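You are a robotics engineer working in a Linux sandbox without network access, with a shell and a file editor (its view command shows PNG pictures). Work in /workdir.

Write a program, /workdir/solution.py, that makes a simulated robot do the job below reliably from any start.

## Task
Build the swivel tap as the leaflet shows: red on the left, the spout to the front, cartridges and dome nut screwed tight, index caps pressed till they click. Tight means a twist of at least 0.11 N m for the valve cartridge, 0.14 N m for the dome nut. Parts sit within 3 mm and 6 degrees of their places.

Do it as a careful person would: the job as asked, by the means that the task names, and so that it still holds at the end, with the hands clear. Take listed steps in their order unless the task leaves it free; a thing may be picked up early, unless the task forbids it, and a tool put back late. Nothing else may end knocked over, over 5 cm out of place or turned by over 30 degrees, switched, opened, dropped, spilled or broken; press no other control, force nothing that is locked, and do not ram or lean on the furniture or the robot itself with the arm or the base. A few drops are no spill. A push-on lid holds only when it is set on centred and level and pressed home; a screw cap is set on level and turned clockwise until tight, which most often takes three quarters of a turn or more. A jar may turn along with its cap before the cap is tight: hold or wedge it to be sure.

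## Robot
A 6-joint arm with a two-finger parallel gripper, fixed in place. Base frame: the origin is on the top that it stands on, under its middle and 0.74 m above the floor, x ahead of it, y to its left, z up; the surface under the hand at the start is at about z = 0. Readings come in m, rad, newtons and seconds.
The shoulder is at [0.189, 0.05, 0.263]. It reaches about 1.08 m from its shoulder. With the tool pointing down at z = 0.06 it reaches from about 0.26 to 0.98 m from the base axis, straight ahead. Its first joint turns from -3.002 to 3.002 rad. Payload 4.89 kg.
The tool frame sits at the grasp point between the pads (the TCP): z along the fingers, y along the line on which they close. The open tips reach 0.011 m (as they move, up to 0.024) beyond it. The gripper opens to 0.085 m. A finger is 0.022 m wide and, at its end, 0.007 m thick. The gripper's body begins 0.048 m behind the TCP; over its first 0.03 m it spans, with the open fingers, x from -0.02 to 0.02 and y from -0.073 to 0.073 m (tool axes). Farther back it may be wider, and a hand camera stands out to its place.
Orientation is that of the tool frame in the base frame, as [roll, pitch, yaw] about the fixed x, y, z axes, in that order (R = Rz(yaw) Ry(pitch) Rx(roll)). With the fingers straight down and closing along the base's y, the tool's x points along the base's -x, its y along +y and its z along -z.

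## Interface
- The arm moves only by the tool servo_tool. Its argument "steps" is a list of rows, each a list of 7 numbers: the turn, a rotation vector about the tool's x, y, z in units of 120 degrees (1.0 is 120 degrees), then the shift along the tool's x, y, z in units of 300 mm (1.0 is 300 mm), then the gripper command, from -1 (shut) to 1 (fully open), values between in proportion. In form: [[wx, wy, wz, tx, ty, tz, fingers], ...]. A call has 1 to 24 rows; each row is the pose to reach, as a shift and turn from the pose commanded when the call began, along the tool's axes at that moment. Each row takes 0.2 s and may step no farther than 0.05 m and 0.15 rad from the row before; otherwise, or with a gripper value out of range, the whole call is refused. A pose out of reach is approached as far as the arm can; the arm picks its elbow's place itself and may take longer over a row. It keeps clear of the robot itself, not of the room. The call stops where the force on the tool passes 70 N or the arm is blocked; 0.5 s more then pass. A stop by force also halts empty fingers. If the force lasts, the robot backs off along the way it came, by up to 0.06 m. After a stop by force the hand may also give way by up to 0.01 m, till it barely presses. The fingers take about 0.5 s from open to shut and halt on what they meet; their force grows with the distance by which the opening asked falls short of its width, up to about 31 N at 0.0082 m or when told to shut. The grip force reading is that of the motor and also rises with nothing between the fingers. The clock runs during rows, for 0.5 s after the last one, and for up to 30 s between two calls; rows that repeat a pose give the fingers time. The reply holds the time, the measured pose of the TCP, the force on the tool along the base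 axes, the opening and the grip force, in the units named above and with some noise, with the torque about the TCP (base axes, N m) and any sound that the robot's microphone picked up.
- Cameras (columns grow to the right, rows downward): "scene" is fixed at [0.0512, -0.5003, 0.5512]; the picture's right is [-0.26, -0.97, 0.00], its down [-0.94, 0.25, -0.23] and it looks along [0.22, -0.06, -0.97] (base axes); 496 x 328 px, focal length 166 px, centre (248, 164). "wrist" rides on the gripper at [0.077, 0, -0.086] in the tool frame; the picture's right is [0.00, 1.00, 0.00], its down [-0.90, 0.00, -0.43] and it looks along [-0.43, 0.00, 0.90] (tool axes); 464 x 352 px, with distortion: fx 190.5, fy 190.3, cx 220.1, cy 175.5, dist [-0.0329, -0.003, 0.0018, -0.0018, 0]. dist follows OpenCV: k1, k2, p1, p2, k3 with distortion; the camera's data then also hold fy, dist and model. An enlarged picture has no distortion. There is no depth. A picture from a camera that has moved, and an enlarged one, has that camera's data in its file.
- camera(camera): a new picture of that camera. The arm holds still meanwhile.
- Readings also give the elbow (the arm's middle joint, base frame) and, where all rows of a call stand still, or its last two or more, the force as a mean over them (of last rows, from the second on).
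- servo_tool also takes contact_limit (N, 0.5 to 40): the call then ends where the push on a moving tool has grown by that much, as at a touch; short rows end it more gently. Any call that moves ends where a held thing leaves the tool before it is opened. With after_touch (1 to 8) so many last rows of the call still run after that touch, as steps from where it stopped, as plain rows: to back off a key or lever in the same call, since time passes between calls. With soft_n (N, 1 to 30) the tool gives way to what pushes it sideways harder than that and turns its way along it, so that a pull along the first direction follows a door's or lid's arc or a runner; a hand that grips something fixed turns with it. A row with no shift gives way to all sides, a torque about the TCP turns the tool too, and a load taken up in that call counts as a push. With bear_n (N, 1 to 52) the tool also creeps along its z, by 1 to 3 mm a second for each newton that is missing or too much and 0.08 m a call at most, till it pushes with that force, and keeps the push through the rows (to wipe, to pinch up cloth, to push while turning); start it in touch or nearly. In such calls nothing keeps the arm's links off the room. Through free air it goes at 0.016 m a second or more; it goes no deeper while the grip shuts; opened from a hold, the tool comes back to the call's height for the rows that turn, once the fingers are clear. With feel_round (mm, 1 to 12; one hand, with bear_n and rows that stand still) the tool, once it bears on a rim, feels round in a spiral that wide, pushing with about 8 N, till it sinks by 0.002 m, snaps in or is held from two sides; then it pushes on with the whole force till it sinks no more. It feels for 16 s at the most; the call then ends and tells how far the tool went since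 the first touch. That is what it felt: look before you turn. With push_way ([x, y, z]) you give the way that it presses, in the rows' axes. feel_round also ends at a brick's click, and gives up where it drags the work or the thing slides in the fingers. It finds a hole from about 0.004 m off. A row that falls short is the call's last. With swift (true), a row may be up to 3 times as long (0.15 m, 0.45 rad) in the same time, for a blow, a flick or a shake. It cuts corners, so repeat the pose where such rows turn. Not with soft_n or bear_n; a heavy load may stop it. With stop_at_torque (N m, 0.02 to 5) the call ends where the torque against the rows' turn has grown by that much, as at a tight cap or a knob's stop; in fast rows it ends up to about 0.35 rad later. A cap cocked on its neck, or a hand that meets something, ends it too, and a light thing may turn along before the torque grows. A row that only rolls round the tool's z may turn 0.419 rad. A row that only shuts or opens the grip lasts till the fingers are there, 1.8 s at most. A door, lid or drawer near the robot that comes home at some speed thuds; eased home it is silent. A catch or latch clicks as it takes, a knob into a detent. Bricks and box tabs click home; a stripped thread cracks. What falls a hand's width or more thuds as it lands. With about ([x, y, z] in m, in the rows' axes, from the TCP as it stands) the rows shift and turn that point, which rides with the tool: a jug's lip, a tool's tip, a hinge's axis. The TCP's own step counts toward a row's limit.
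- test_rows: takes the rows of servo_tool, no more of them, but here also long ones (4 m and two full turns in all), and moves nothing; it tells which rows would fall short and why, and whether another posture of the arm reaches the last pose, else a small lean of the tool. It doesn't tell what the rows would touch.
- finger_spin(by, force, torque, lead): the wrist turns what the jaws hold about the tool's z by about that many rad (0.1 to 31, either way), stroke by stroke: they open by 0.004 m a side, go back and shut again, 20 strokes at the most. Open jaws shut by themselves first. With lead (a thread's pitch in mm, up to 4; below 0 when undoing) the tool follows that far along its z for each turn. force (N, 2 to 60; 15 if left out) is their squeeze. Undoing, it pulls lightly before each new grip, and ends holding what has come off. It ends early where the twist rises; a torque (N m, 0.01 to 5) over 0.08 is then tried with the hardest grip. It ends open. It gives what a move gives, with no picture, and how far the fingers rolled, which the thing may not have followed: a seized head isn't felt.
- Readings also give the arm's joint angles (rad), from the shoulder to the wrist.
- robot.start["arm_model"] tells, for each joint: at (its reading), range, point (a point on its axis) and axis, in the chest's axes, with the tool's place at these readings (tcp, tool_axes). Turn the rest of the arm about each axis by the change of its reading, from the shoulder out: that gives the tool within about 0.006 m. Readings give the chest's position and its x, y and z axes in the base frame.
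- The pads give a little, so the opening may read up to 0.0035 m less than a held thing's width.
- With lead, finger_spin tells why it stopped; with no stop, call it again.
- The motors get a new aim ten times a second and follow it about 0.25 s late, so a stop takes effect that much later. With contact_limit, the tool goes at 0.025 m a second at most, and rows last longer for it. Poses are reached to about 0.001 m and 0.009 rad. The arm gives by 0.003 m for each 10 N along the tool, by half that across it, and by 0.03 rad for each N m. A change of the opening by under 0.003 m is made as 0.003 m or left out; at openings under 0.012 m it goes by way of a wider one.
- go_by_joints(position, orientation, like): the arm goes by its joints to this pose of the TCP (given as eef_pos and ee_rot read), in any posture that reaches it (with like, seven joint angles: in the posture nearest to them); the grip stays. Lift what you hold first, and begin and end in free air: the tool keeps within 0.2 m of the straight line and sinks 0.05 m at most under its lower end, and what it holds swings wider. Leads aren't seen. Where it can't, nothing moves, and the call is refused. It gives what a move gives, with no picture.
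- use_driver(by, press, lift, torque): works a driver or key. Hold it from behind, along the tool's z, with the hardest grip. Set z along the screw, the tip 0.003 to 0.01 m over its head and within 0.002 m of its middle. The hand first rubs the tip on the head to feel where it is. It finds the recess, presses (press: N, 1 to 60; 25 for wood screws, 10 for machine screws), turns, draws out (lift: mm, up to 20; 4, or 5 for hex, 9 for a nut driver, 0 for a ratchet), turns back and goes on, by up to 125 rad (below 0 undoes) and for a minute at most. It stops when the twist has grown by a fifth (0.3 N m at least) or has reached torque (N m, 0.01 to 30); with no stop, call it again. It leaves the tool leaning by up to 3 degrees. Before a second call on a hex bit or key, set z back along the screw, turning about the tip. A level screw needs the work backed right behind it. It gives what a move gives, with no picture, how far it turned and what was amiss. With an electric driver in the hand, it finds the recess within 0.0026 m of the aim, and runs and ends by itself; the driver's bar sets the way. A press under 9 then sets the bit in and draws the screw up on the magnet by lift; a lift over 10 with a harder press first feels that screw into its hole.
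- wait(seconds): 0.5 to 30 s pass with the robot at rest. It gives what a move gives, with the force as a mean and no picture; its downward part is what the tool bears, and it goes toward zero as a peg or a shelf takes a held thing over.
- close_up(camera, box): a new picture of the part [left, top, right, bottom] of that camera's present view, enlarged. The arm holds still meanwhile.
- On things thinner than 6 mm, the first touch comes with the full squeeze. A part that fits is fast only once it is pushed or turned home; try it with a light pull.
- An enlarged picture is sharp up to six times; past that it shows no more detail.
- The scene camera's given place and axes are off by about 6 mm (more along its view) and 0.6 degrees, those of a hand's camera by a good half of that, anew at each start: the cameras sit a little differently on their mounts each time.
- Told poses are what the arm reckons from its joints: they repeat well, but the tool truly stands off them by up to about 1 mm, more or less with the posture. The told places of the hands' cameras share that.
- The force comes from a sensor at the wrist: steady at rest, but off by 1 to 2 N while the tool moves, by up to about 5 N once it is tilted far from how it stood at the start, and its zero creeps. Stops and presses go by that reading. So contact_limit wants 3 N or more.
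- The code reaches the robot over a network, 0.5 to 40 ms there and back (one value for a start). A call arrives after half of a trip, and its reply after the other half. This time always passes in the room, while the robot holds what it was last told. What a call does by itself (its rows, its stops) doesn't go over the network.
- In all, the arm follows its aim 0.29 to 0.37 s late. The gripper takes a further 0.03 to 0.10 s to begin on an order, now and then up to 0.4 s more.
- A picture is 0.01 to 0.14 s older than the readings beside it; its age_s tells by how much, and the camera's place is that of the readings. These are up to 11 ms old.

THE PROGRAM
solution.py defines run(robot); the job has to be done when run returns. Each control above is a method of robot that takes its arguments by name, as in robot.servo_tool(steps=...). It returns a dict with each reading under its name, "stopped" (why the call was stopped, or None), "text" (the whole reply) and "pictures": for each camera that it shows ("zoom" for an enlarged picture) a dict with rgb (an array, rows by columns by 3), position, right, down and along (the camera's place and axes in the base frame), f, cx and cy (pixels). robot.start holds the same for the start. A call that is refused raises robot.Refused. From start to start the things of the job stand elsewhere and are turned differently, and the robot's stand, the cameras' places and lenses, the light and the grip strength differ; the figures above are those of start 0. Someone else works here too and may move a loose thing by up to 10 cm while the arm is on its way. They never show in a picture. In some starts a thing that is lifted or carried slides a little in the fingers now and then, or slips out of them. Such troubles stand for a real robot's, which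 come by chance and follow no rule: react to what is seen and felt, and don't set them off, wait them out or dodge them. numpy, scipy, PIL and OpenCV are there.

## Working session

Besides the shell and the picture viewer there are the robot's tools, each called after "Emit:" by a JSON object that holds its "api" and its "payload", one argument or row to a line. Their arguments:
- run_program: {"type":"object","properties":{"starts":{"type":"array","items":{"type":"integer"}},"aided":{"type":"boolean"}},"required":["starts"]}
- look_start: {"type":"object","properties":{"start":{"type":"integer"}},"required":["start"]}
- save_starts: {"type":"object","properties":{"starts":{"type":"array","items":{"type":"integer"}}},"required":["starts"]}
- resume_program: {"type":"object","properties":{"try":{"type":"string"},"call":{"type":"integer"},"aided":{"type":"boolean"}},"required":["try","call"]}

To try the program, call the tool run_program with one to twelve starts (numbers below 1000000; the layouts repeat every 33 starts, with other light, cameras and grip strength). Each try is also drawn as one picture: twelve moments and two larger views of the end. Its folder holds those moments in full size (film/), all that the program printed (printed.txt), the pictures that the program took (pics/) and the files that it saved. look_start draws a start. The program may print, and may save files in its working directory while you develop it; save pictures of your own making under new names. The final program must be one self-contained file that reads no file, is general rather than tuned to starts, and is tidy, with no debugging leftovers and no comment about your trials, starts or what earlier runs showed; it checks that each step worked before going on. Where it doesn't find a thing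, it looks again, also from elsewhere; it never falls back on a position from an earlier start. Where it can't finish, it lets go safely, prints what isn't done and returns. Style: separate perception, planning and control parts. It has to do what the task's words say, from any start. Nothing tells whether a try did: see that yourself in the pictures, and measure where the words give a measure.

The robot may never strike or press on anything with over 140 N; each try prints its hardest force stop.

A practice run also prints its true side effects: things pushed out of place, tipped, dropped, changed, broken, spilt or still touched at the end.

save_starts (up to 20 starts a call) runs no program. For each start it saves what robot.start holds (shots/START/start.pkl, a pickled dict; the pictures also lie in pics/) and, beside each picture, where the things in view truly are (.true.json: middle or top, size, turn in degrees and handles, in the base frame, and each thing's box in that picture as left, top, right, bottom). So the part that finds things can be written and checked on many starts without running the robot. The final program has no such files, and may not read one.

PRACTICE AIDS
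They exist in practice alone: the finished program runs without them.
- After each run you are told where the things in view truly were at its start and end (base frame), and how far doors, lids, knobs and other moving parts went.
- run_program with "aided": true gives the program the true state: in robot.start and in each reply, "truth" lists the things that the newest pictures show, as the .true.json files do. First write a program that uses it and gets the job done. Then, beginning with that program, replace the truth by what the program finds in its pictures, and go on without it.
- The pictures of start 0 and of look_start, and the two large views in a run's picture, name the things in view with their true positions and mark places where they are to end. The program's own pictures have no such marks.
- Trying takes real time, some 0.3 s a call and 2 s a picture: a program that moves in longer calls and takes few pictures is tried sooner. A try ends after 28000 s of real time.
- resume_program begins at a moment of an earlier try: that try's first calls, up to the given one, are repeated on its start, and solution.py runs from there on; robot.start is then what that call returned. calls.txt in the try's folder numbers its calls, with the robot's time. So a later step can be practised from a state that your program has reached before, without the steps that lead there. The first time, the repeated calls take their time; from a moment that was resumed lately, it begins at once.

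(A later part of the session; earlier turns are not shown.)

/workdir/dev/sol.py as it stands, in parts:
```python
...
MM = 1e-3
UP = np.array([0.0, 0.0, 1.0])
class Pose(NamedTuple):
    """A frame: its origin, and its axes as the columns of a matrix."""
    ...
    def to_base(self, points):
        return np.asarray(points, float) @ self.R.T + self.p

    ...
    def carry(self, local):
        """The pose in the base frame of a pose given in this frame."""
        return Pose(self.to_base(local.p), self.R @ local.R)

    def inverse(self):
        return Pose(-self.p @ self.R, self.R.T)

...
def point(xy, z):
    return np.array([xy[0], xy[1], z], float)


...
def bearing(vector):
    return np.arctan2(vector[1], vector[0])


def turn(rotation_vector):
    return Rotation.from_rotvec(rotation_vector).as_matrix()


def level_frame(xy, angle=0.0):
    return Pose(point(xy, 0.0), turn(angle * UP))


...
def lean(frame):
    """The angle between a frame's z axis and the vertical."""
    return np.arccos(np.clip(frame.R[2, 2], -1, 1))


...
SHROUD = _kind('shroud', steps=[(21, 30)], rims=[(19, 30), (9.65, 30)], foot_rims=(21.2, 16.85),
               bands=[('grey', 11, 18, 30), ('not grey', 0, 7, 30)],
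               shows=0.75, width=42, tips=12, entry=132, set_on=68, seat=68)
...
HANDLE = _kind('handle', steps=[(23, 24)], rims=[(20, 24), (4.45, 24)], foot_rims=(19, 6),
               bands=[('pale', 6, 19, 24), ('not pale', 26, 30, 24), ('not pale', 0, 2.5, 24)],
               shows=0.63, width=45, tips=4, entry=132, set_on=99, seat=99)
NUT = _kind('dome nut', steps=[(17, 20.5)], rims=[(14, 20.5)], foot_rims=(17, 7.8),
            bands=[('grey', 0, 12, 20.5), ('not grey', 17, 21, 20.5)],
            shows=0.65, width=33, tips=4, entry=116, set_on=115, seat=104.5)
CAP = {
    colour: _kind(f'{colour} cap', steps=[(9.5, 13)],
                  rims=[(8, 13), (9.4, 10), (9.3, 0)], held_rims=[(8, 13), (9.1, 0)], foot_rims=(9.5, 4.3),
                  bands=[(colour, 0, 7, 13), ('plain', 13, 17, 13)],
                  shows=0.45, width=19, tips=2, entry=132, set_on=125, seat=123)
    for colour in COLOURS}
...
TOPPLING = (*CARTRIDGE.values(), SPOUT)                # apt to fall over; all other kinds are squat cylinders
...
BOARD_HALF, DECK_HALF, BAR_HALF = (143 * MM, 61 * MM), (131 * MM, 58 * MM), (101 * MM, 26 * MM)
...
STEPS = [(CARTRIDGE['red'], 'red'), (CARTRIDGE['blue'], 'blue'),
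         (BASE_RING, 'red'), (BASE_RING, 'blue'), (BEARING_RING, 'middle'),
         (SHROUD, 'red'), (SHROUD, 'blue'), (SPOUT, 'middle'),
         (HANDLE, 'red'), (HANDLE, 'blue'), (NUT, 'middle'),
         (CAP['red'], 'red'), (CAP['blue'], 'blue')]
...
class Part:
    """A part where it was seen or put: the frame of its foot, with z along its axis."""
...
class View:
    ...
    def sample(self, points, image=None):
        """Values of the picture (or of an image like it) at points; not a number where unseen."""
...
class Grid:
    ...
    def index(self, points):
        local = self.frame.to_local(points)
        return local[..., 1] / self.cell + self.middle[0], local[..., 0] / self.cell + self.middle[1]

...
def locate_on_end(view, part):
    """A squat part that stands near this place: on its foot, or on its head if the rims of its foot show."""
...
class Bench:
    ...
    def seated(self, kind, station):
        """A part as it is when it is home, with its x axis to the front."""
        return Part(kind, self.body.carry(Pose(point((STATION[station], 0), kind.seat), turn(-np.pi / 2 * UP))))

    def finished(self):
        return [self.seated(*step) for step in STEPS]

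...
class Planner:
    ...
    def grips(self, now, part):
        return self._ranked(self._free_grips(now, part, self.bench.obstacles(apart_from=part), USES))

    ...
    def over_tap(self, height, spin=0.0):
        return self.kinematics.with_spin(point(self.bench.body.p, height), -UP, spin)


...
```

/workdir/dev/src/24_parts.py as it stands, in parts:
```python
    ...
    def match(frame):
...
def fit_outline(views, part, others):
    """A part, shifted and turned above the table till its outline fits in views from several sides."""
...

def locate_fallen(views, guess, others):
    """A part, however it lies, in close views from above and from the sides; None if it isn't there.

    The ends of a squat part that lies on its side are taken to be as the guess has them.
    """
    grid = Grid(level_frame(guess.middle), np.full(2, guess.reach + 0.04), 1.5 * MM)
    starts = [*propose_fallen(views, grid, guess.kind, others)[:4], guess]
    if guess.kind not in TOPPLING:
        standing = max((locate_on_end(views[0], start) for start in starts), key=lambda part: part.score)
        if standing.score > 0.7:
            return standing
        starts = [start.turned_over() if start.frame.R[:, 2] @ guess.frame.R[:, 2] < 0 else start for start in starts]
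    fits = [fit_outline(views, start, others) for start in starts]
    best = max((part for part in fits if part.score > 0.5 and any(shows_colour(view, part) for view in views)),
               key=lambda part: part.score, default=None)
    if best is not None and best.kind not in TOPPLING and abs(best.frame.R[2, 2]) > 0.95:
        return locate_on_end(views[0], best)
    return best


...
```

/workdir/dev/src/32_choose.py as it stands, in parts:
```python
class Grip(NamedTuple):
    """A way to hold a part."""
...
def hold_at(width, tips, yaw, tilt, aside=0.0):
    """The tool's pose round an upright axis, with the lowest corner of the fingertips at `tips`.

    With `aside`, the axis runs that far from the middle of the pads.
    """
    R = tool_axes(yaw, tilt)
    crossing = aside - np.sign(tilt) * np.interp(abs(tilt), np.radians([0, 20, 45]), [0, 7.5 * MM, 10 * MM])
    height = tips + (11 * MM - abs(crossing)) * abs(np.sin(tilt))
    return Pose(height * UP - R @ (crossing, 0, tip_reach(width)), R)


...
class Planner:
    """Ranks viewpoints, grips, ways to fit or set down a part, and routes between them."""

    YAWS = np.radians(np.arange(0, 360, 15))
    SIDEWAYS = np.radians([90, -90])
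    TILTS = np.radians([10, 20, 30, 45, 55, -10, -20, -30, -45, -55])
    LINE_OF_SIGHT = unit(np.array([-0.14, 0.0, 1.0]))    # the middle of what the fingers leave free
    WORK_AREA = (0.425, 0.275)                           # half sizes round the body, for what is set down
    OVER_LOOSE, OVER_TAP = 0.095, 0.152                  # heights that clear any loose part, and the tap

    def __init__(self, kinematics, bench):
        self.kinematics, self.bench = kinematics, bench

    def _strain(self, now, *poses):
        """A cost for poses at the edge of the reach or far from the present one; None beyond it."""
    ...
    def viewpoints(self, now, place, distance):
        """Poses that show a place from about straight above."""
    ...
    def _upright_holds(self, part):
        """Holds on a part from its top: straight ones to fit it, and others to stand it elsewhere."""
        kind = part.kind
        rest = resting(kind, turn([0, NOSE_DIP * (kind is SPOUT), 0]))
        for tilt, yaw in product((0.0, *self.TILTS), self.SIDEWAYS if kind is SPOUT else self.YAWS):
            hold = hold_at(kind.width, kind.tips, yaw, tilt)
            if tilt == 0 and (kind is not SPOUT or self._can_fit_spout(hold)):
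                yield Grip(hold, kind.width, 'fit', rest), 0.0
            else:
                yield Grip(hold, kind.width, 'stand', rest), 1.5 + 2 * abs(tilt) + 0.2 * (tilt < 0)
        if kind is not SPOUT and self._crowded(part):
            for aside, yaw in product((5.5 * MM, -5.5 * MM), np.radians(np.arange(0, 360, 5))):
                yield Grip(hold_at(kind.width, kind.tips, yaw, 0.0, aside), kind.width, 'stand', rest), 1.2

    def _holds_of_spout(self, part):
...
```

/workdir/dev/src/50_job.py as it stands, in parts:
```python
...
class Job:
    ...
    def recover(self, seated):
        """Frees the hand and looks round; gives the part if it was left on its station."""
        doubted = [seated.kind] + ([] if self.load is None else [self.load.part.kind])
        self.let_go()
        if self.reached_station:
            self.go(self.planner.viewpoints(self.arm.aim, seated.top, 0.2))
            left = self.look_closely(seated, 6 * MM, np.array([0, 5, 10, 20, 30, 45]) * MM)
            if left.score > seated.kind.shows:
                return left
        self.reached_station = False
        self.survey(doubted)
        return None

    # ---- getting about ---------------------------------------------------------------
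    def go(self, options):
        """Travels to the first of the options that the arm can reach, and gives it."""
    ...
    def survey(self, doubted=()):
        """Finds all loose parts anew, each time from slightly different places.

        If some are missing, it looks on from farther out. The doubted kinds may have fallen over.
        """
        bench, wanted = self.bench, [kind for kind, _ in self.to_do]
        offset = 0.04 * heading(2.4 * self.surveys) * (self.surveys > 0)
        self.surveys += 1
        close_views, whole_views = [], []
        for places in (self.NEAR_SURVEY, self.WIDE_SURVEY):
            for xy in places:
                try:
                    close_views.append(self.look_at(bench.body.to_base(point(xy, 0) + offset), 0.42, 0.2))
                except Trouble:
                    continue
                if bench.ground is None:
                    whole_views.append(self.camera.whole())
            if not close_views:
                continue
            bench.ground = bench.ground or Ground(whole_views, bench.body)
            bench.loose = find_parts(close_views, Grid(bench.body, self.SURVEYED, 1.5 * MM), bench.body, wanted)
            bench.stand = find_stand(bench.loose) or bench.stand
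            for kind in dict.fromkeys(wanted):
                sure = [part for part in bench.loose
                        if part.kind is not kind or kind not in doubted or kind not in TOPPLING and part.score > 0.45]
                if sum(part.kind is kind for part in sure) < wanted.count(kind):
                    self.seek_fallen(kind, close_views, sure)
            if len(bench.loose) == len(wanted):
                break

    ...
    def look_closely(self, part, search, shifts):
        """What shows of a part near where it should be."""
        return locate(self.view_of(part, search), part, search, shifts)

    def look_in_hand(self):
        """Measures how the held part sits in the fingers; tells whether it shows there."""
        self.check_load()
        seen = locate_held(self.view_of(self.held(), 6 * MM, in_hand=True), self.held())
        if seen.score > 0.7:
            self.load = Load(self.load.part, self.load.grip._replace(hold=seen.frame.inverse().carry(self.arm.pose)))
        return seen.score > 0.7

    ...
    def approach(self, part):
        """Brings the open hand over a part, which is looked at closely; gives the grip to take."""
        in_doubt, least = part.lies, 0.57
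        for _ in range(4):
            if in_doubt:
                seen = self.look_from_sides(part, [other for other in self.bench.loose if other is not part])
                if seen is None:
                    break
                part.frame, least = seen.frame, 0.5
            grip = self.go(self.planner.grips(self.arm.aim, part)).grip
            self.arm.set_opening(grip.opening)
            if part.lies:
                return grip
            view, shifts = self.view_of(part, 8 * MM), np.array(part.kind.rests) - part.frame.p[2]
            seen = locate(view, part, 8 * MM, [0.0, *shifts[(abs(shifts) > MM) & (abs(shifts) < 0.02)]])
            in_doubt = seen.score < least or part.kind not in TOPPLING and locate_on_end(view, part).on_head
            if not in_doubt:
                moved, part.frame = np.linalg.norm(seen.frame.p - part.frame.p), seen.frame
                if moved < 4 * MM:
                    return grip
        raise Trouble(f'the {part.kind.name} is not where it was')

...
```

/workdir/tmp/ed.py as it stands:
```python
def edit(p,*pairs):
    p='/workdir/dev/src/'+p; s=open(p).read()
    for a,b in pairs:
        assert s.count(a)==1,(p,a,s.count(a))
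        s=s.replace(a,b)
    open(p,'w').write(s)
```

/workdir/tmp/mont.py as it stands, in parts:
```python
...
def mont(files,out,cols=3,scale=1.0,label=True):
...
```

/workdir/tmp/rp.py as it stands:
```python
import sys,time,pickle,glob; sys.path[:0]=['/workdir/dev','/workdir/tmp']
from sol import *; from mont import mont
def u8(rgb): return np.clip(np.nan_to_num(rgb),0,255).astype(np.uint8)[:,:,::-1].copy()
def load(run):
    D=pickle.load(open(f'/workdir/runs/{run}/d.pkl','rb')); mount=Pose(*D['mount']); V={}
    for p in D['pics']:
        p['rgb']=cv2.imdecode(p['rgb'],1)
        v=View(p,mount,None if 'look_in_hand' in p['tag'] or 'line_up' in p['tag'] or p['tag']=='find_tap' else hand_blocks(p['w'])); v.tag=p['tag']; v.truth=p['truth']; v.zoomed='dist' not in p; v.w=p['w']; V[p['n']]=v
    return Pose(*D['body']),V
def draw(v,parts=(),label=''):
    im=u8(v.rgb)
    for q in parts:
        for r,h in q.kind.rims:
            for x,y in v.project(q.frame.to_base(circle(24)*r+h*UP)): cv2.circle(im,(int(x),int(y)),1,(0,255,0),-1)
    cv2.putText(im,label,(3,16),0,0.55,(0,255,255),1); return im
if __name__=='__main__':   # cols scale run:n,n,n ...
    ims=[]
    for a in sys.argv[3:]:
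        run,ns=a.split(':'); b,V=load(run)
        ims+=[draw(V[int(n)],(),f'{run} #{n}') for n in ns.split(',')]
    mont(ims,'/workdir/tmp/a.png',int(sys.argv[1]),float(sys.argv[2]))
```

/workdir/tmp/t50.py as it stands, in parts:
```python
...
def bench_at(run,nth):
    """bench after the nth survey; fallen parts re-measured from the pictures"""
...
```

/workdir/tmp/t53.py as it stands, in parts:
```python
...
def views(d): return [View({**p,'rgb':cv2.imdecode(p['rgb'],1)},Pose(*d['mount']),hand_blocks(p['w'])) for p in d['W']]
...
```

```bash
cd /workdir; grep -n -B14 -A6 "stopped in row.*force\|F \[.*[ \[-][5-9][0-9]\.[0-9][],]" runs/031_start71/log.txt | cut -c1-220 | head -60
```

```text
109-      pick <red cartridge [329.1, 347.3, 6.0] lean 0.0 yaw 0.0 s 0.51>
110-        grasp <red cartridge [329.1, 347.3, 6.0] lean 0.0 yaw 0.0 s 0.51>
111-      #100 156s servo_ 24  [327.3, 351.7, 122.1] F [0.8, 0.4, 0.6] w 8.0 0.0 
112-      #101 157s servo_ 3  [329.1, 347.8, 118.8] F [1.1, 0.1, 0.4] w 8.0 0.1 
113-          go #101  -> <opt 0.25 [329.1, 347.3, 118.9] <grip fit 36.0 tilt 0>> 0.0s
114-      #102 158s servo_ 1  [329.1, 347.8, 118.8] F [1.0, 0.0, 0.4] w 36.0 0.1 
115-          close #103 <red cartridge [329.1, 347.3, 6.0] lean 0.0 yaw 0.0 s 0.51> -> <red cartridge [329.6, 346.4, 17.0] lean 0.2 yaw -0.0 s 0.97> truth [0.329, 0.347, 0.053] -8.0 0
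116-      #105 161s servo_ 4  [329.6, 346.5, 126.2] F [0.5, -0.8, -0.3] w 36.0 0.1 
117-          go #105  -> <opt 0.19 [329.6, 346.3, 126.0] <grip fit 36.0 tilt 0>> 0.0s
118-      #106 162s servo_ 1  [329.6, 346.5, 126.1] F [0.9, -1.0, -0.4] w 36.0 0.2 
119-          close #107 <red cartridge [329.6, 346.4, 17.0] lean 0.2 yaw -0.0 s 0.51> -> <red cartridge [329.6, 346.6, 17.0] lean 0.2 yaw -0.0 s 0.96> truth [0.329, 0.347, 0.053] -8.0 0
120-      #108 163s servo_ 2  [329.6, 346.5, 126.1] F [1.1, -0.7, 0.0] w 36.0 0.1 
121-      #109 166s servo_ 8 {'contact_limit': 6} [329.4, 346.4, 66.0] F [0.8, -0.1, 0.2] w 36.0 0.0 
122-      #110 168s servo_ 4 {'contact_limit': 6} [329.2, 346.1, 55.9] F [1.3, -0.1, 0.5] w 36.0 0.0 
123:      #111 168s servo_ 1  [329.2, 346.3, 56.8] F [0.8, -0.1, 2.7] w 22.0 33.7 stopped in row 1: the force on the tool passed its limit at 70 N (the readings are from after the stop); the commanded pose is now
124-      #112 171s servo_ 5 {'contact_limit': 15} [329.4, 346.3, 96.5] F [0.8, -0.1, -0.4] w 22.0 34.0 
125-      #113 172s servo_ 5  [329.2, 346.0, 126.7] F [0.8, 0.8, -0.8] w 22.0 34.1 
126-    set_on <red cartridge [218.6, 625.4, 62.0] lean 0.0 yaw -179.9 s 1.00>
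127-      #115 178s servo_ 24  [233.1, 586.8, 188.2] F [1.5, -0.1, -0.9] w 22.0 33.9 
128-      #116 180s servo_ 5  [218.0, 624.7, 191.9] F [1.1, 0.0, -0.4] w 22.0 33.2 
129-      go #116  -> <opt 0.08 [218.6, 625.4, 190.9] > 0.0s
130-      line_up <red cartridge [218.6, 625.4, 62.0] lean 0.0 yaw -179.9 s 1.00>
131-          held #117 <red cartridge [217.9, 624.7, 153.0] lean 0.1 yaw 150.2 s 1.00> -> <red cartridge [217.4, 623.8, 152.9] lean 0.3 yaw 150.2 s 0.97> moved [1.0, 0.0, 0.0] 
132-      #118 181s servo_ 2  [219.3, 626.5, 191.2] F [1.1, -0.8, -0.1] w 22.0 33.9 
133-          held #119 <red cartridge [218.7, 625.6, 152.2] lean 0.3 yaw 150.2 s 1.00> -> <red cartridge [218.9, 625.4, 152.4] lean 0.3 yaw 150.2 s 0.95> moved [0.0, -0.2, -0.1] 
134-      #120 185s servo_ 13 {'contact_limit': 6} [219.2, 626.4, 117.1] F [0.5, 0.4, -0.1] w 22.0 33.3 
135:      #121 186s servo_ 5 {'contact_limit': 6} [218.9, 626.2, 106.5] F [0.5, -0.5, 1.0] w 22.0 33.9 stopped in row 5: the force on the tool changed by as much as was asked; the commanded pose now lies on the row's lin
136-    fasten <red cartridge [218.6, 625.4, 62.0] lean 0.0 yaw -179.9 s 1.00>
137-      #122 236s finger 0 {'by': 14.0, 'force': 20, 'torque': 0.2, 'lead': 2.0} [218.1, 625.6, 102.5] F [1.2, 0.0, 0.6] w 33.3 0.1 fingers rolled: 13.998 
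138-      #123 269s finger 0 {'by': 14.0, 'force': 20, 'torque': 0.2, 'lead': 2.0} [218.3, 625.5, 101.1] F [1.1, 0.1, 0.1] w 33.3 0.1 fingers rolled: 4.73 the twist at the wrist rose to the torque asked for
139-      #124 270s servo_ 1  [218.3, 625.5, 101.1] F [0.7, 0.1, 0.2] w 33.3 0.0 
140-      #125 272s servo_ 7  [218.0, 625.3, 170.1] F [0.8, -0.2, -0.3] w 33.3 0.0 
141-    check_seat <red cartridge [218.6, 625.4, 62.0] lean 0.0 yaw -179.9 s 1.00>
--
225-      #188 367s servo_ 2  [326.3, 447.0, 119.1] F [1.7, 0.0, 0.4] w 38.8 0.0 
226-      #189 371s servo_ 10 {'contact_limit': 6} [326.4, 447.3, 40.3] F [1.4, 0.0, 0.6] w 38.8 0.1 
227-      #190 372s servo_ 2  [325.7, 447.6, 40.2] F [2.4, -0.2, 1.0] w 38.8 0.0 
228-      #191 373s servo_ 2  [326.0, 446.5, 40.1] F [2.2, 0.1, 0.6] w 38.8 0.1 
229-      #192 374s servo_ 2  [326.4, 447.8, 40.1] F [1.9, -0.7, 0.4] w 38.8 0.0 
230-      #193 375s servo_ 2  [325.3, 447.2, 40.8] F [0.7, -0.2, -0.2] w 38.8 0.0 
231-      #194 377s servo_ 4 {'contact_limit': 6} [325.7, 447.1, 30.5] F [2.3, 0.4, 1.0] w 38.8 0.1 
232-      #195 378s servo_ 1  [325.6, 447.0, 30.5] F [2.0, 0.1, 1.0] w 26.9 34.2 
233-      #196 380s servo_ 5 {'contact_limit': 15} [325.5, 446.9, 70.8] F [1.0, 0.3, -0.5] w 26.9 34.4 
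234-      #197 382s servo_ 6  [325.2, 446.9, 119.1] F [1.2, -0.8, -0.4] w 26.9 33.8 
235-      set_down
236-      #199 388s servo_ 24  [76.9, 458.1, 126.3] F [2.2, -0.6, -0.6] w 26.9 33.7 
237-        go #199  -> <opt 0.05 [77.0, 459.0, 126.5] > 0.3s
238-      #200 392s servo_ 10 {'contact_limit': 5} [76.8, 458.1, 51.9] F [1.1, -0.1, 0.1] w 26.9 33.8 
239:      #201 395s servo_ 24 {'contact_limit': 4} [76.9, 458.0, 30.7] F [1.9, -0.4, 0.7] w 26.9 33.6 stopped in row 13: the force on the tool changed by as much as was asked; the commanded pose now lies on the row's lin
240-      #202 396s servo_ 1  [76.9, 458.0, 30.7] F [2.2, -0.1, 0.3] w 39.5 0.0 
241-      #203 398s servo_ 8  [76.9, 457.5, 126.6] F [1.3, 0.0, -0.2] w 39.5 0.1 
242-      pick <blue cartridge [93.8, 449.3, 17.9] lean 99.0 yaw -120.0 s 1.00>
243-        grasp <blue cartridge [93.8, 449.3, 17.9] lean 99.0 yaw -120.0 s 1.00>
244-          look_from_sides <blue cartridge [93.8, 449.3, 17.9] lean 99.0 yaw -120.0 s 1.00> 
245-      #205 401s servo_ 8  [7.8, 479.7, 177.2] F [2.3, -0.4, 0.2] w 39.5 0.0 
--
255-      #216 417s servo_ 1  [64.3, 465.0, 120.0] F [-1.0, 0.6, 0.0] w 39.5 0.0 
256-      #217 418s servo_ 2  [64.3, 464.9, 120.0] F [-0.8, 0.2, -0.1] w 39.5 0.1 
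257-      #218 422s servo_ 11 {'contact_limit': 6} [64.4, 465.1, 38.7] F [-0.1, -0.4, 0.3] w 39.5 0.0 
258-      #219 423s servo_ 4 {'contact_limit': 6} [64.3, 465.1, 28.4] F [0.1, -1.1, 1.2] w 39.5 0.0 
```

```bash
cd /workdir/tmp; cat > t64.py <<'E'
from rp import *
ims=[]
for run,lo,hi in (('031_start78',400,421),('031_start78',335,350),('030_start45',190,200),('030_start39',120,127),('030_start39',315,324)):
    b,V=load(run)
    ns=[n for n in sorted(V) if lo<=n<=hi and 'look_from_sides' in V[n].tag][-3:]
    ims+=[draw(V[n],(),f'{run} #{n}') for n in ns]
mont(ims,'a.png',6,0.65)
E
python3 t64.py
```

```text
(no output)
```

View /workdir/tmp/a.png

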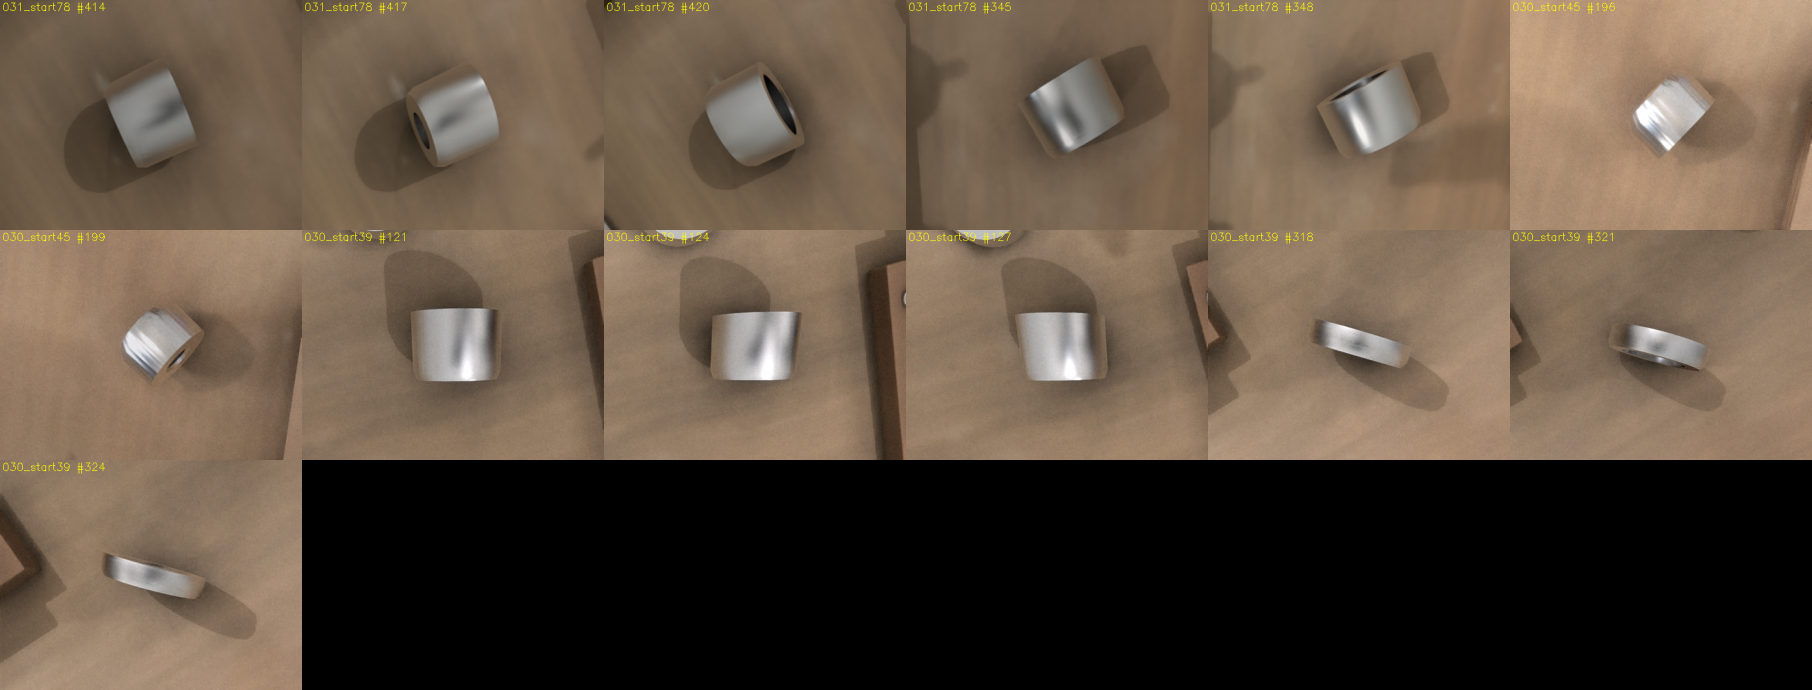

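```bash
cd /workdir; n=$(grep -n "INJECT blue cap" runs/031_start71/log.txt | cut -d: -f1); sed -n "$n,\$p" runs/031_start71/log.txt | grep -v "servo_\|  go #" | head -30 | cut -c1-260; echo; n=$(grep -n "no way to get there" runs/031_start66/log.txt | head -1| cut -d: -f1);  sed -n "$((n-14)),$((n+2))p" runs/031_start66/log.txt | cut -c1-220
```

```text
   INJECT blue cap 0.18090369716111981
    set_on <blue cap [218.8, 473.4, 123.0] lean 0.0 yaw -179.9 s 1.00>
      !! go a free move ended early: stopped: the held thing left the tool (injected)
    !! set_on a free move ended early: stopped: the held thing left the tool (injected)
    recover <blue cap [218.8, 473.4, 123.0] lean 0.0 yaw -179.9 s 1.00>
      let_go
      survey 
        <blue cap [290.1, 599.2, 0.0] lean 0.0 yaw 0.0 s 0.59>
    make_room <blue cap [218.8, 473.4, 123.0] lean 0.0 yaw -179.9 s 1.00>
    fetch blue cap
      pick <blue cap [290.1, 599.2, 0.0] lean 0.0 yaw 0.0 s 0.59>
        grasp <blue cap [290.1, 599.2, 0.0] lean 0.0 yaw 0.0 s 0.59>
          !! go there is no way to get there
        !! grasp there is no way to get there
      !! pick there is no way to get there
    !! fetch there is no way to get there
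    recover <blue cap [218.8, 473.4, 123.0] lean 0.0 yaw -179.9 s 1.00>
      let_go
      survey 
        <blue cap [289.6, 598.6, 0.0] lean 0.0 yaw 0.0 s 0.59>
    make_room <blue cap [218.8, 473.4, 123.0] lean 0.0 yaw -179.9 s 1.00>
    fetch blue cap
      pick <blue cap [289.6, 598.6, 0.0] lean 0.0 yaw 0.0 s 0.59>
        grasp <blue cap [289.6, 598.6, 0.0] lean 0.0 yaw 0.0 s 0.59>
          !! go there is no way to get there
        !! grasp there is no way to get there
      !! pick there is no way to get there
    !! fetch there is no way to get there
    recover <blue cap [218.8, 473.4, 123.0] lean 0.0 yaw -179.9 s 1.00>
      let_go

      #138 121s servo_ 5 {'contact_limit': 6} [359.0, -597.2, 106.8] F [-0.2, -0.1, 0.9] w 21.9 42.6 stopped in row 5: the force on the tool changed by as much as was asked; the commanded pose now lies on the row's line,
    fasten <red cartridge [358.9, -597.5, 62.0] lean 0.0 yaw 45.0 s 1.00>
      #139 172s finger 0 {'by': 14.0, 'force': 20, 'torque': 0.2, 'lead': 2.0} [358.5, -597.3, 102.8] F [0.3, 0.1, -0.7] w 32.7 0.1 fingers rolled: 13.998 
      #140 205s finger 0 {'by': 14.0, 'force': 20, 'torque': 0.2, 'lead': 2.0} [358.7, -597.1, 101.5] F [-0.5, -0.1, -0.1] w 33.2 0.1 fingers rolled: 4.73 the twist at the wrist rose to the torque asked for
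      #141 206s servo_ 1  [358.7, -597.0, 101.5] F [-0.5, -0.2, 0.1] w 33.2 0.1 
      #142 208s servo_ 7  [358.8, -596.8, 170.0] F [-0.4, 0.2, -0.6] w 33.2 0.0 
    check_seat <red cartridge [358.9, -597.5, 62.0] lean 0.0 yaw 45.0 s 1.00>
      look_closely #143 <red cartridge [358.9, -597.5, 62.0] lean 0.0 yaw 45.0 s 1.00>   -> <red cartridge [358.8, -597.5, 62.0] lean 0.0 yaw 45.0 s 0.94> 0.0s
          truth valve cartridge [0.359, -0.597, 0.097] 135.0 0
  build blue cartridge blue
    make_room <blue cartridge [251.4, -490.1, 62.0] lean 0.0 yaw 45.0 s 1.00>
    fetch blue cartridge
      pick <blue cartridge [47.1, -525.5, 0.0] lean 0.0 yaw 0.0 s 0.36>
        grasp <blue cartridge [47.1, -525.5, 0.0] lean 0.0 yaw 0.0 s 0.36>
          !! go there is no way to get there
        !! grasp there is no way to get there
      !! pick there is no way to get there
```

```bash
cd /workdir/tmp; cat t58.py | head -30; ls ../shots | head -30 | tr '\n' ' '
```

```text
from t50 import *
B,P,V=bench_at('029_start39',0); L0=list(B.loose)
for kind in (CAP['red'],SHROUD,BEARING_RING,BASE_RING,HANDLE,NUT):
    for mode in ('side','head'):
        B.loose=list(L0); p=next(p for p in B.loose if p.kind is kind); B.loose.remove(p)
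        q=p.turned_over() if mode=='head' else Part(kind,level_frame(p.frame.p,0.7).carry(resting(kind,on_its_side(kind)[0])))
        B.loose.append(q); g=P.grips(P.over_tap(0.2),q)[0].grip
        print(kind.name,mode,'middle in tool',np.round((g.hold.to_local(kind.height/2*UP)-tip_reach(g.width)*UP)*1e3,1),chain(B,P,q),flush=True)
0 1 10 11 12 13 14 15 16 17 18 19 2 3 4 5 6 7 8 9 
```

```bash
cd /workdir/tmp; cat t50.py | head -50
```

```text
from rp import *
import re
KINDS={k.name:k for k,_ in STEPS}
def bench_at(run,nth):
    """bench after the nth survey; fallen parts re-measured from the pictures"""
    st=int(run.split('start')[1])%33; b,V=load(run); start=pickle.load(open(f'/workdir/shots/{st}/start.pkl','rb'))
    kin=Kinematics(start); B=Bench(b); P=Planner(kin,B)
    B.ground=Ground([v for v in V.values() if v.tag.endswith('survey') and not v.zoomed][:6],b)
    L=open(f'/workdir/runs/{run}/log.txt').read().split('\n'); S=[i for i,l in enumerate(L) if l.startswith('        <') and not L[i-1].startswith('        <')]
    def parts(i):
        out=[]
        while L[i].startswith('        <'):
            m=re.search(r'<(.*?) \[(.*?)\] lean (\S+) yaw (\S+)',L[i]); i+=1
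            out.append(Part(KINDS[m[1]],Pose(np.array(eval(m[2]))*MM,turn(np.radians(float(m[4]))*UP)@turn([np.radians(float(m[3])),0,0]))))
        return out
    B.stand=find_stand(parts(S[0])); B.loose=parts(S[nth]); return B,P,V
def chain(B,P,part):
    now=P.over_tap(0.2); out=[]; t=time.time()
    for _ in range(5):
        cr=P.crowding(now,part)
        if cr: out.append('move '+cr.kind.name); B.loose.remove(cr); continue
        g=P.grips(now,part)
        if not g: out.append('NO GRIP'); break
        o=g[0]; out.append('%s(%d opts, cost %.1f, hand tilt %.0f, w %.0f open %.0f)'%(o.grip.use,len(g),o.cost,np.degrees(np.arccos(min(1,-o.target.R[2,2]))),o.grip.width*1e3,o.grip.opening*1e3))
        if o.grip.use=='fit': break
        B.loose.remove(part); s=next(P.set_downs(o.above,part,o.grip),None)
        if s is None: out.append('NO SPOT'); break
        out.append('down tilt %.0f d %.0f'%(np.degrees(np.arccos(min(1,-s.target.R[2,2]))),gap(s.above.p,o.above.p)*1e3))
        part=Part(part.kind,s.target.carry(o.grip.hold.inverse())).settled(); B.loose.append(part); now=s.above
    return '%.0fs '%(time.time()-t)+' '.join(out)
if __name__=='__main__':
    for run,n in (('026_start15',2),('026_start18',1),('026_start3',3)):
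        B,P,V=bench_at(run,n); part=next(p for p in B.loose if p.lies); print(run,part.kind.name,B.body.to_local(part.middle).round(3),chain(B,P,part))
    b,V=load('026_start15'); ns=[n for n in sorted(V) if V[n].tag.endswith('grasp/look_from_sides') and n>400]
    T=[(0.098,-0.359,0.026),(0.242,-0.629,0.014),(0.276,-0.669,0.014),(0.327,-0.72,0.015)]
    for k,c in enumerate(T):
        vs=[V[n] for n in ns[3*k:3*k+3]]; R=on_its_side(SPOUT)[0]
        f=locate_fallen(vs,Part(SPOUT,Pose(c-R@solids(SPOUT).mean((0,1)),R)),[]); print(f.frame.p.round(4),f.frame.to_base([0.0615,0,0.0305]).round(4),c,np.degrees(np.arcsin(f.frame.R[2])).round(1),round(f.score,2))
```

```bash
cd /workdir/tmp; cat > t65.py <<'E'
from t50 import *
def ring(B,kind,extra):
    hx,hy=np.add(BOARD_HALF,kind.radius+extra)
    return [(x,s*hy) for s in (-1,1) for x in np.linspace(-0.14,0.14,15)]+[(s*hx,y) for s in (-1,1) for y in (-0.04,0,0.04)]
for run in sys.argv[1:]:
    B,P,V=bench_at(run,0)
    for kind in (CAP['blue'],NUT,HANDLE,SHROUD):
        n=[k for k,_ in STEPS].index(kind)+(kind in (HANDLE,SHROUD)); B.built=B.finished()[:n]
        s=''
        for i,xy in enumerate(ring(B,kind,0.3*MM)):
            p=Part(kind,level_frame(B.body.to_base(point(xy,0)))); B.loose=[p]
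            g=P.grips(P.over_tap(0.2),p)
            s+=(' ' if i in (15,30,33) else '')+('.' if not g else 'F' if g[0].grip.use=='fit' else 's')
        print(run,'%-9s'%kind.name,s,flush=True)
E
time python3 t65.py 031_start71 031_start73
```

```text
031_start71 blue cap  Fs...........sF Fs...ss.ss...sF s.s s.s
031_start71 dome nut  FFsss.....sssFF FFsssFFFFFsssFF FFF FFF
031_start71 handle    FFFs.......sFFF FFFFFFFFFFFFFFF FFF FFF
031_start71 shroud    FFFFFFFFFFFFFFF FFFFFFFFFFFFFFF FFF FFF
031_start73 blue cap  Fs...........sF Fs...ss.ss...sF s.s s.s
031_start73 dome nut  FFsss.....sssFF FFsssFFFFFsssFF FFF FFF
031_start73 handle    FFFs.......sFFF FFFFFFFFFFFFFFF FFF FFF
031_start73 shroud    FFFFFFFFFFFFFFF FFFFFFFFFFFFFFF FFF FFF
real	4m55.657s
user	4m54.612s
sys	0m0.931s
```

```bash
cd /workdir; n=$(grep -n "INJECT shroud" runs/031_start66/log.txt | tail -1| cut -d: -f1); sed -n "$n,\$p" runs/031_start66/log.txt | grep "fallen\|survey" | head -14 | cut -c1-200; n=$(grep -n "INJECT red cap" runs/031_start73/log.txt | tail -1| cut -d: -f1); sed -n "$n,\$p" runs/031_start73/log.txt | head -12 | cut -c1-200; sed -n "$n,\$p" runs/031_start73/log.txt | grep "fallen\|survey" | head -8 | cut -c1-200
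```

```text
      survey 
        seek_fallen shroud  
        seek_fallen shroud  
      survey 
        seek_fallen shroud  
        seek_fallen shroud  
      survey 
        seek_fallen shroud  
        seek_fallen shroud  
      survey 
        seek_fallen shroud  
        seek_fallen shroud  
      survey 
        seek_fallen shroud  
   INJECT red cap 0.273248111203901
      #987 1798s servo_ 5 {'contact_limit': 15} [568.9, -301.2, 66.1] F [1.5, -1.3, -1.0] w 18.0 32.6 
      #988 1800s servo_ 6  [569.1, -301.5, 119.3] F [1.4, -0.9, -1.3] w 18.0 32.8 
    set_on <red cap [676.8, -167.9, 123.0] lean 0.0 yaw 90.2 s 1.00>
      #990 1803s servo_ 9  [676.8, -167.2, 179.0] F [1.4, -1.2, -0.3] w 0.0 25.8 stopped: the held thing left the tool (injected)
      !! go a free move ended early: stopped: the held thing left the tool (injected)
    !! set_on a free move ended early: stopped: the held thing left the tool (injected)
    recover <red cap [676.8, -167.9, 123.0] lean 0.0 yaw 90.2 s 1.00>
      let_go
      #991 1804s servo_ 1  [676.8, -167.2, 179.0] F [1.2, -1.1, -0.3] w 8.0 0.0 
      #992 1806s servo_ 4  [676.3, -166.7, 199.7] F [1.8, -1.3, -1.0] w 8.0 0.1 
      survey 
      survey 
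        seek_fallen red cap  
        seek_fallen red cap  
      survey 
        seek_fallen red cap  
        seek_fallen red cap  
      survey 
        seek_fallen red cap  
```

View /workdir/runs/031_start66/film.png

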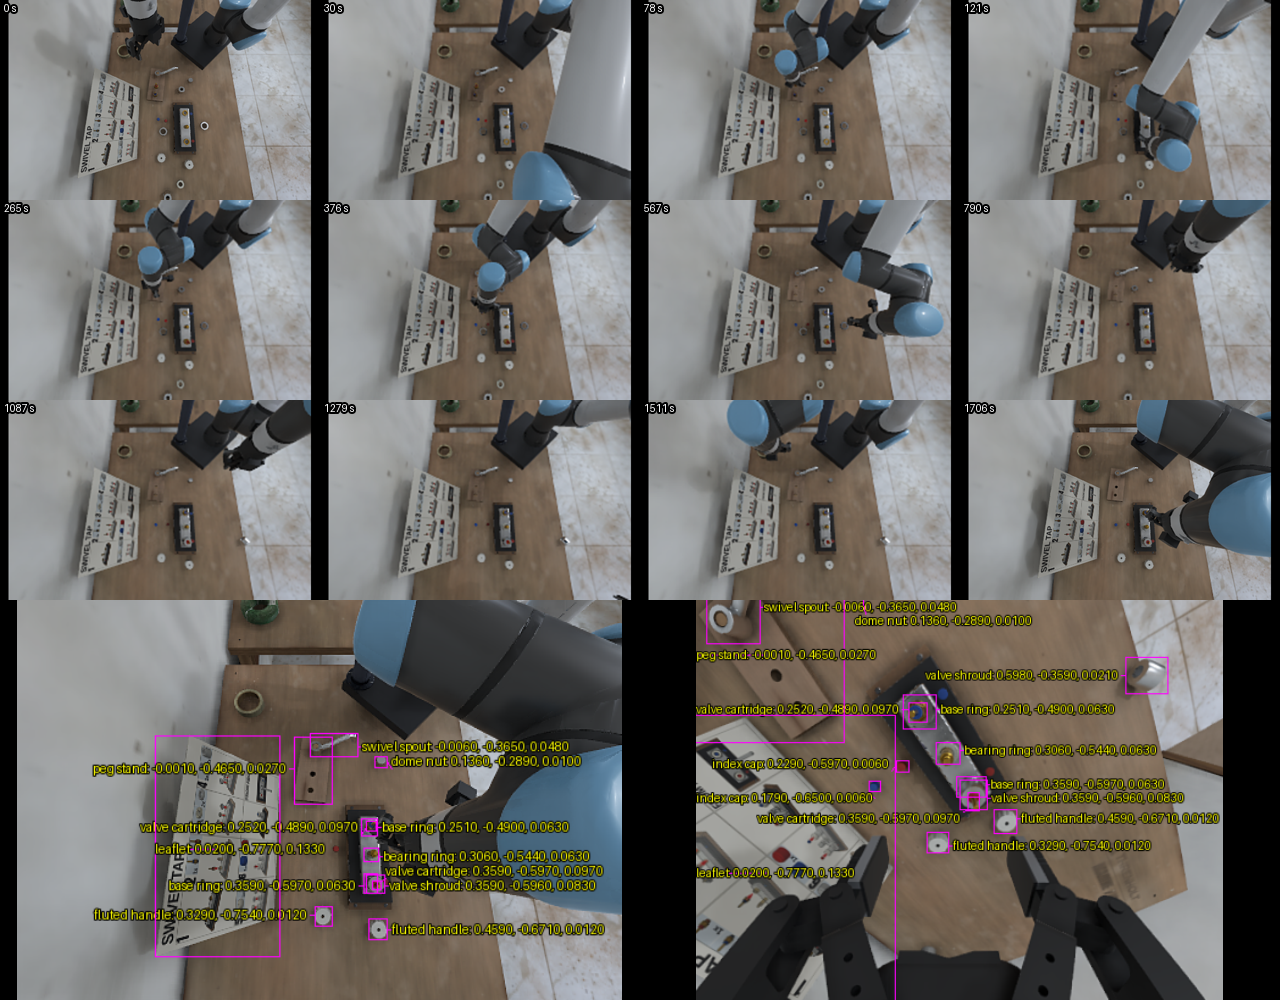

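```bash
cd /workdir/tmp; python3 - <<'E'
from ed import edit
edit('24_parts.py',
('''def locate_fallen(views, guess, others):''','''def streaks_along(view, part):
    """Whether the light on a squat part that lies on its side runs in streaks along its axis, as it has to."""
    steps = np.linspace(-0.35, 0.35, 15) * part.kind.height
    across, _, along = part.frame.R.T
    light = view.sample(part.middle + 0.9 * part.kind.radius * UP + steps[:, None, None] * along
                        + steps[:, None] * across).mean(-1)
    return not light.std(0).mean() > 1.2 * light.std(1).mean()


def locate_fallen(views, guess, others):'''),
('''    if best is not None and best.kind not in TOPPLING and abs(best.frame.R[2, 2]) > 0.95:
        return locate_on_end(views[0], best)
    return best
''','''    if best is None or best.kind in TOPPLING:
        return best
    if abs(best.frame.R[2, 2]) > 0.95:
        return locate_on_end(views[0], best)
    if sum(streaks_along(view, best) for view in views) < len(views) / 2:    # its sides mirror the table
        quarter = level_frame(best.middle, np.pi / 2).carry(level_frame(best.middle).inverse())
        return fit_outline(views, Part(best.kind, quarter.carry(best.frame)), others)
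    return best
'''))
edit('32_choose.py',
("height = tips + (11 * MM - abs(crossing)) * abs(np.sin(tilt))","height = tips + (11 * MM + np.sign(tilt) * crossing) * abs(np.sin(tilt))"),
('''            for aside, yaw in product((5.5 * MM, -5.5 * MM), np.radians(np.arange(0, 360, 5))):
                yield Grip(hold_at(kind.width, kind.tips, yaw, 0.0, aside), kind.width, 'stand', rest), 1.2
''','''            for (tilt, aside), side, yaw in product(self.EDGE_HOLDS, (1, -1), np.radians(np.arange(0, 360, 5))):
                hold = hold_at(kind.width, kind.tips, yaw, side * tilt, side * aside)
                yield Grip(hold, kind.width, 'stand', rest), 1.2 + 4 * tilt
'''),
('''    LINE_OF_SIGHT =''','''    EDGE_HOLDS = [(0.0, 5.5 * MM), (0.17, 9 * MM), (0.35, 12.5 * MM)]    # tilt, and how far beside the pads' middle
    LINE_OF_SIGHT ='''))
edit('50_job.py',
('''        if self.reached_station:
            self.go(self.planner.viewpoints(self.arm.aim, seated.top, 0.2))
            left = self.look_closely(seated, 6 * MM, np.array([0, 5, 10, 20, 30, 45]) * MM)
            if left.score > seated.kind.shows:
                return left
        self.reached_station = False
        self.survey(doubted)
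        return None
''','''        left = self.look_on_station(seated, 6 * MM) if self.reached_station else None
        if left is None:
            self.survey(doubted)
            if sum(part.kind is seated.kind for part in self.bench.loose) < self.wanted().count(seated.kind):
                left = self.look_on_station(seated, 22 * MM)
        self.reached_station = left is not None
        return left

    def wanted(self):
        return [kind for kind, _ in self.to_do]
'''),
("bench, wanted = self.bench, [kind for kind, _ in self.to_do]","bench, wanted = self.bench, self.wanted()"),
('''    def look_in_hand(self):''','''    def look_on_station(self, seated, search):
        """The part that has been left on its station or on top of it, if it shows there."""
        self.go(self.planner.viewpoints(self.arm.aim, seated.top, 0.2))
        left = self.look_closely(seated, search, np.array([0, 5, 10, 20, 30, 45]) * MM)
        return left if left.score > seated.kind.shows + search / 0.2 - 0.03 else None

    def look_in_hand(self):'''),
("in_doubt, least = part.lies, 0.57","in_doubt, least = part.lies or not self.planner.grips(self.arm.aim, part), 0.57"))
E
../dev/build.sh; cat > t66.py <<'E'
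from rp import *
import re
K={k.name:k for k,_ in STEPS}
for run in sys.argv[1:]:
    b,V=load(run); n=0
    for l in open(f'/workdir/runs/{run}/log.txt'):
        m=re.match(r'\s+#(\d+)',l)
        if m: n=int(m[1])
        m=re.match(r'\s+fallen 3 guess <([a-z ]+) \[(.*?)\] lean (\S+) yaw (\S+) .*-> <.*lean (\S+) yaw (\S+) s (\S+)> centre \[(.*?)\] (.*)',l)
        if not m or K[m[1]] in TOPPLING or not 60<float(m[5])<120: continue
        k=K[m[1]]; vs=[V[j] for j in sorted(V) if j<=n+1][-3:]
        g=Part(k,Pose(np.array(eval(m[2]))*MM,turn(np.radians(float(m[4]))*UP)@turn([np.radians(float(m[3])),0,0])))
        o=locate_fallen(vs,g,[])
        print(run,k.name,'was',m[6],'now',o and (round(np.degrees(bearing(o.frame.R[:,0]))),round(np.degrees(lean(o.frame))),round(o.score,2),np.round(o.middle*1e3),[int(streaks_along(v,o)) for v in vs]),m[9],flush=True)
E
time python3 t66.py 031_start78 031_start66 031_start67 031_start71 031_start73 031_start75 030_start39 030_start45 | sed 's/np.float[0-9]*//g; s/array//'
```

```text
2219 ../solution.py
031_start78 shroud was -60.2 now (-60, 90, (0.74), ([ 640., -382.,   20.]), [1, 1, 1]) [([0.641, -0.383, 0.02], -59.0, 90)]
031_start78 shroud was 83.7 now (175, 91, (0.73), ([ 441., -391.,   21.]), [1, 1, 1]) [([0.439, -0.391, 0.021], 175.0, 90)]
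031_start78 shroud was 83.2 now (175, 90, (0.72), ([ 441., -391.,   21.]), [1, 1, 1]) [([0.439, -0.391, 0.021], 175.0, 90)]
031_start78 shroud was -7.7 now (-7, 91, (0.74), ([ 426., -388.,   21.]), [1, 1, 1]) [([0.425, -0.388, 0.021], 172.0, 90)]
031_start78 shroud was 80.5 now (-7, 92, (0.73), ([ 427., -388.,   21.]), [1, 1, 1]) [([0.425, -0.388, 0.021], 172.0, 90)]
031_start78 shroud was 77.3 now (171, 89, (0.73), ([ 430., -387.,   21.]), [1, 1, 1]) [([0.428, -0.387, 0.021], 169.0, 90)]
031_start78 shroud was 77.2 now (170, 88, (0.72), ([ 429., -387.,   21.]), [1, 1, 1]) [([0.428, -0.387, 0.021], 169.0, 90)]
031_start78 shroud was 166.4 now (166, 89, (0.73), ([ 412., -382.,   20.]), [1, 1, 1]) [([0.41, -0.382, 0.021], 165.0, 90)]
031_start78 shroud was -106.1 now (-14, 91, (0.72), ([ 412., -381.,   21.]), [1, 1, 1]) [([0.41, -0.382, 0.021], 165.0, 90)]
031_start78 shroud was 72.4 now (165, 88, (0.73), ([ 422., -383.,   21.]), [1, 1, 1]) [([0.421, -0.384, 0.021], 165.0, 90)]
031_start78 shroud was 71.8 now (165, 89, (0.72), ([ 422., -383.,   21.]), [1, 1, 1]) [([0.421, -0.384, 0.021], 165.0, 90)]
031_start78 shroud was 67.9 now (161, 87, (0.72), ([ 428., -383.,   21.]), [1, 1, 1]) [([0.426, -0.383, 0.021], 160.0, 90)]
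031_start78 shroud was 70.7 now (160, 88, (0.71), ([ 428., -383.,   21.]), [1, 1, 1]) [([0.426, -0.383, 0.021], 160.0, 90)]
031_start78 shroud was 161.2 now (161, 89, (0.73), ([ 427., -382.,   20.]), [1, 1, 1]) [([0.424, -0.381, 0.021], 160.0, 90)]
031_start78 shroud was -112.2 now (-20, 94, (0.72), ([ 426., -381.,   21.]), [1, 1, 1]) [([0.424, -0.381, 0.021], 160.0, 90)]
031_start78 shroud was 67.3 now (159, 86, (0.72), ([ 438., -384.,   22.]), [1, 1, 1]) [([0.435, -0.384, 0.021], 159.0, 90)]
031_start78 shroud was 67.4 now (159, 88, (0.71), ([ 438., -384.,   22.]), [1, 1, 1]) [([0.435, -0.384, 0.021], 159.0, 90)]
031_start78 shroud was 63.3 now (156, 89, (0.72), ([ 437., -382.,   21.]), [1, 1, 1]) [([0.436, -0.382, 0.021], 155.0, 90)]
031_start78 shroud was 64.8 now (156, 86, (0.71), ([ 439., -382.,   22.]), [1, 1, 1]) [([0.436, -0.382, 0.021], 155.0, 90)]
031_start67 shroud was -179.8 now (180, 90, (0.79), ([784.,  48.,  20.]), [1, 1, 0]) []
031_start67 dome nut was 27.1 now (27, 91, (0.71), ([425.,  -2.,  16.]), [1, 1, 1]) [([0.425, -0.004, 0.017], 30.0, 90)]
031_start67 red cap was 77.5 now (78, 91, (0.85), ([ 581., -208.,    9.]), [1, 1, 1]) [([0.581, -0.208, 0.009], 78.0, 90)]
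031_start67 blue cap was -3.0 now (-3, 91, (0.85), ([ 402., -173.,    9.]), [1, 1, 1]) [([0.402, -0.174, 0.009], 1.0, 90)]
031_start71 shroud was 149.9 now (150, 90, (0.85), ([404., 537.,  20.]), [1, 1, 1]) [([0.403, 0.538, 0.021], 150.0, 90)]
031_start71 shroud was 120.3 now (121, 88, (0.83), ([406., 508.,  20.]), [1, 1, 1]) [([0.405, 0.508, 0.021], -59.0, 90)]
031_start71 shroud was -149.1 now (-149, 91, (0.8), ([363., 513.,  21.]), [1, 1, 1]) [([0.363, 0.515, 0.021], 30.0, 90)]
031_start73 base ring was 89.7 now (90, 89, (0.7), ([ 731., -344.,   24.]), [1, 1, 1]) [([0.73, -0.344, 0.024], -90.0, 90)]
031_start73 shroud was 58.8 now (59, 90, (0.77), ([564.,  50.,  20.]), [1, 1, 1]) [([0.564, 0.05, 0.021], -120.0, 90)]
031_start73 handle was 149.8 now (150, 91, (0.87), ([874., -79.,  24.]), [1, 1, 1]) [([0.874, -0.079, 0.022], -30.0, 90)]
031_start75 shroud was -61.7 now (-62, 91, (0.74), ([ 738., -228.,   20.]), [1, 1, 1]) [([0.737, -0.228, 0.021], 120.0, 90)]
031_start75 handle was 66.1 now (65, 88, (0.83), ([ 679., -171.,   24.]), [1, 1, 1]) [([0.678, -0.172, 0.023], 64.0, 90)]
031_start75 handle was 64.9 now (65, 89, (0.88), ([ 678., -171.,   24.]), [1, 1, 1]) [([0.678, -0.172, 0.023], 64.0, 90)]
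031_start75 handle was 90.5 now (90, 90, (0.87), ([ 737., -217.,   23.]), [1, 1, 1]) [([0.738, -0.219, 0.022], 90.0, 90)]
031_start75 blue cap was 103.5 now (104, 90, (0.79), ([ 562., -222.,    9.]), [1, 1, 1]) [([0.564, -0.222, 0.009], 104.0, 90)]
030_start39 red cap was 153.3 now (153, 91, (0.86), ([564., -94.,   9.]), [1, 1, 1]) [([0.564, -0.094, 0.009], 156.0, 87)]
030_start39 shroud was 30.5 now (30, 90, (0.79), ([727., 362.,  20.]), [1, 1, 1]) [([0.726, 0.362, 0.021], -150.0, 90)]
030_start39 dome nut was -54.9 now (-54, 90, (0.68), ([550.,  71.,  15.]), [1, 1, 1]) [([0.551, 0.071, 0.017], -59.0, 90)]
030_start39 handle was 88.3 now (-91, 90, (0.84), ([449., 419.,  24.]), [0, 0, 0]) []
030_start39 base ring was 179.6 now (180, 90, (0.72), ([756., 312.,  23.]), [0, 1, 1]) []
030_start39 bearing ring was 29.3 now (30, 90, (0.89), ([707., 497.,  21.]), [1, 1, 1]) []
030_start45 red cap was 93.4 now (94, 91, (0.87), ([ 606., -369.,   10.]), [1, 1, 1]) [([0.606, -0.368, 0.009], -90.0, 90)]
030_start45 shroud was -60.2 now (-60, 90, (0.83), ([565.,  -7.,  20.]), [1, 1, 1]) [([0.565, -0.007, 0.02], -60.0, 90)]
030_start45 handle was 151.4 now (151, 90, (0.85), ([ 754., -333.,   24.]), [1, 1, 1]) [([0.755, -0.332, 0.023], 150.0, 90)]
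030_start45 base ring was 150.3 now (-30, 90, (0.73), ([ 850., -114.,   23.]), [0, 1, 0]) [([0.85, -0.113, 0.024], -30.0, 90)]
030_start45 bearing ring was 29.5 now (30, 90, (0.94), ([ 776., -197.,   21.]), [1, 1, 1]) [([0.777, -0.196, 0.019], -151.0, 90)]
real	1m16.655s
user	1m59.732s
sys	0m1.197s
```

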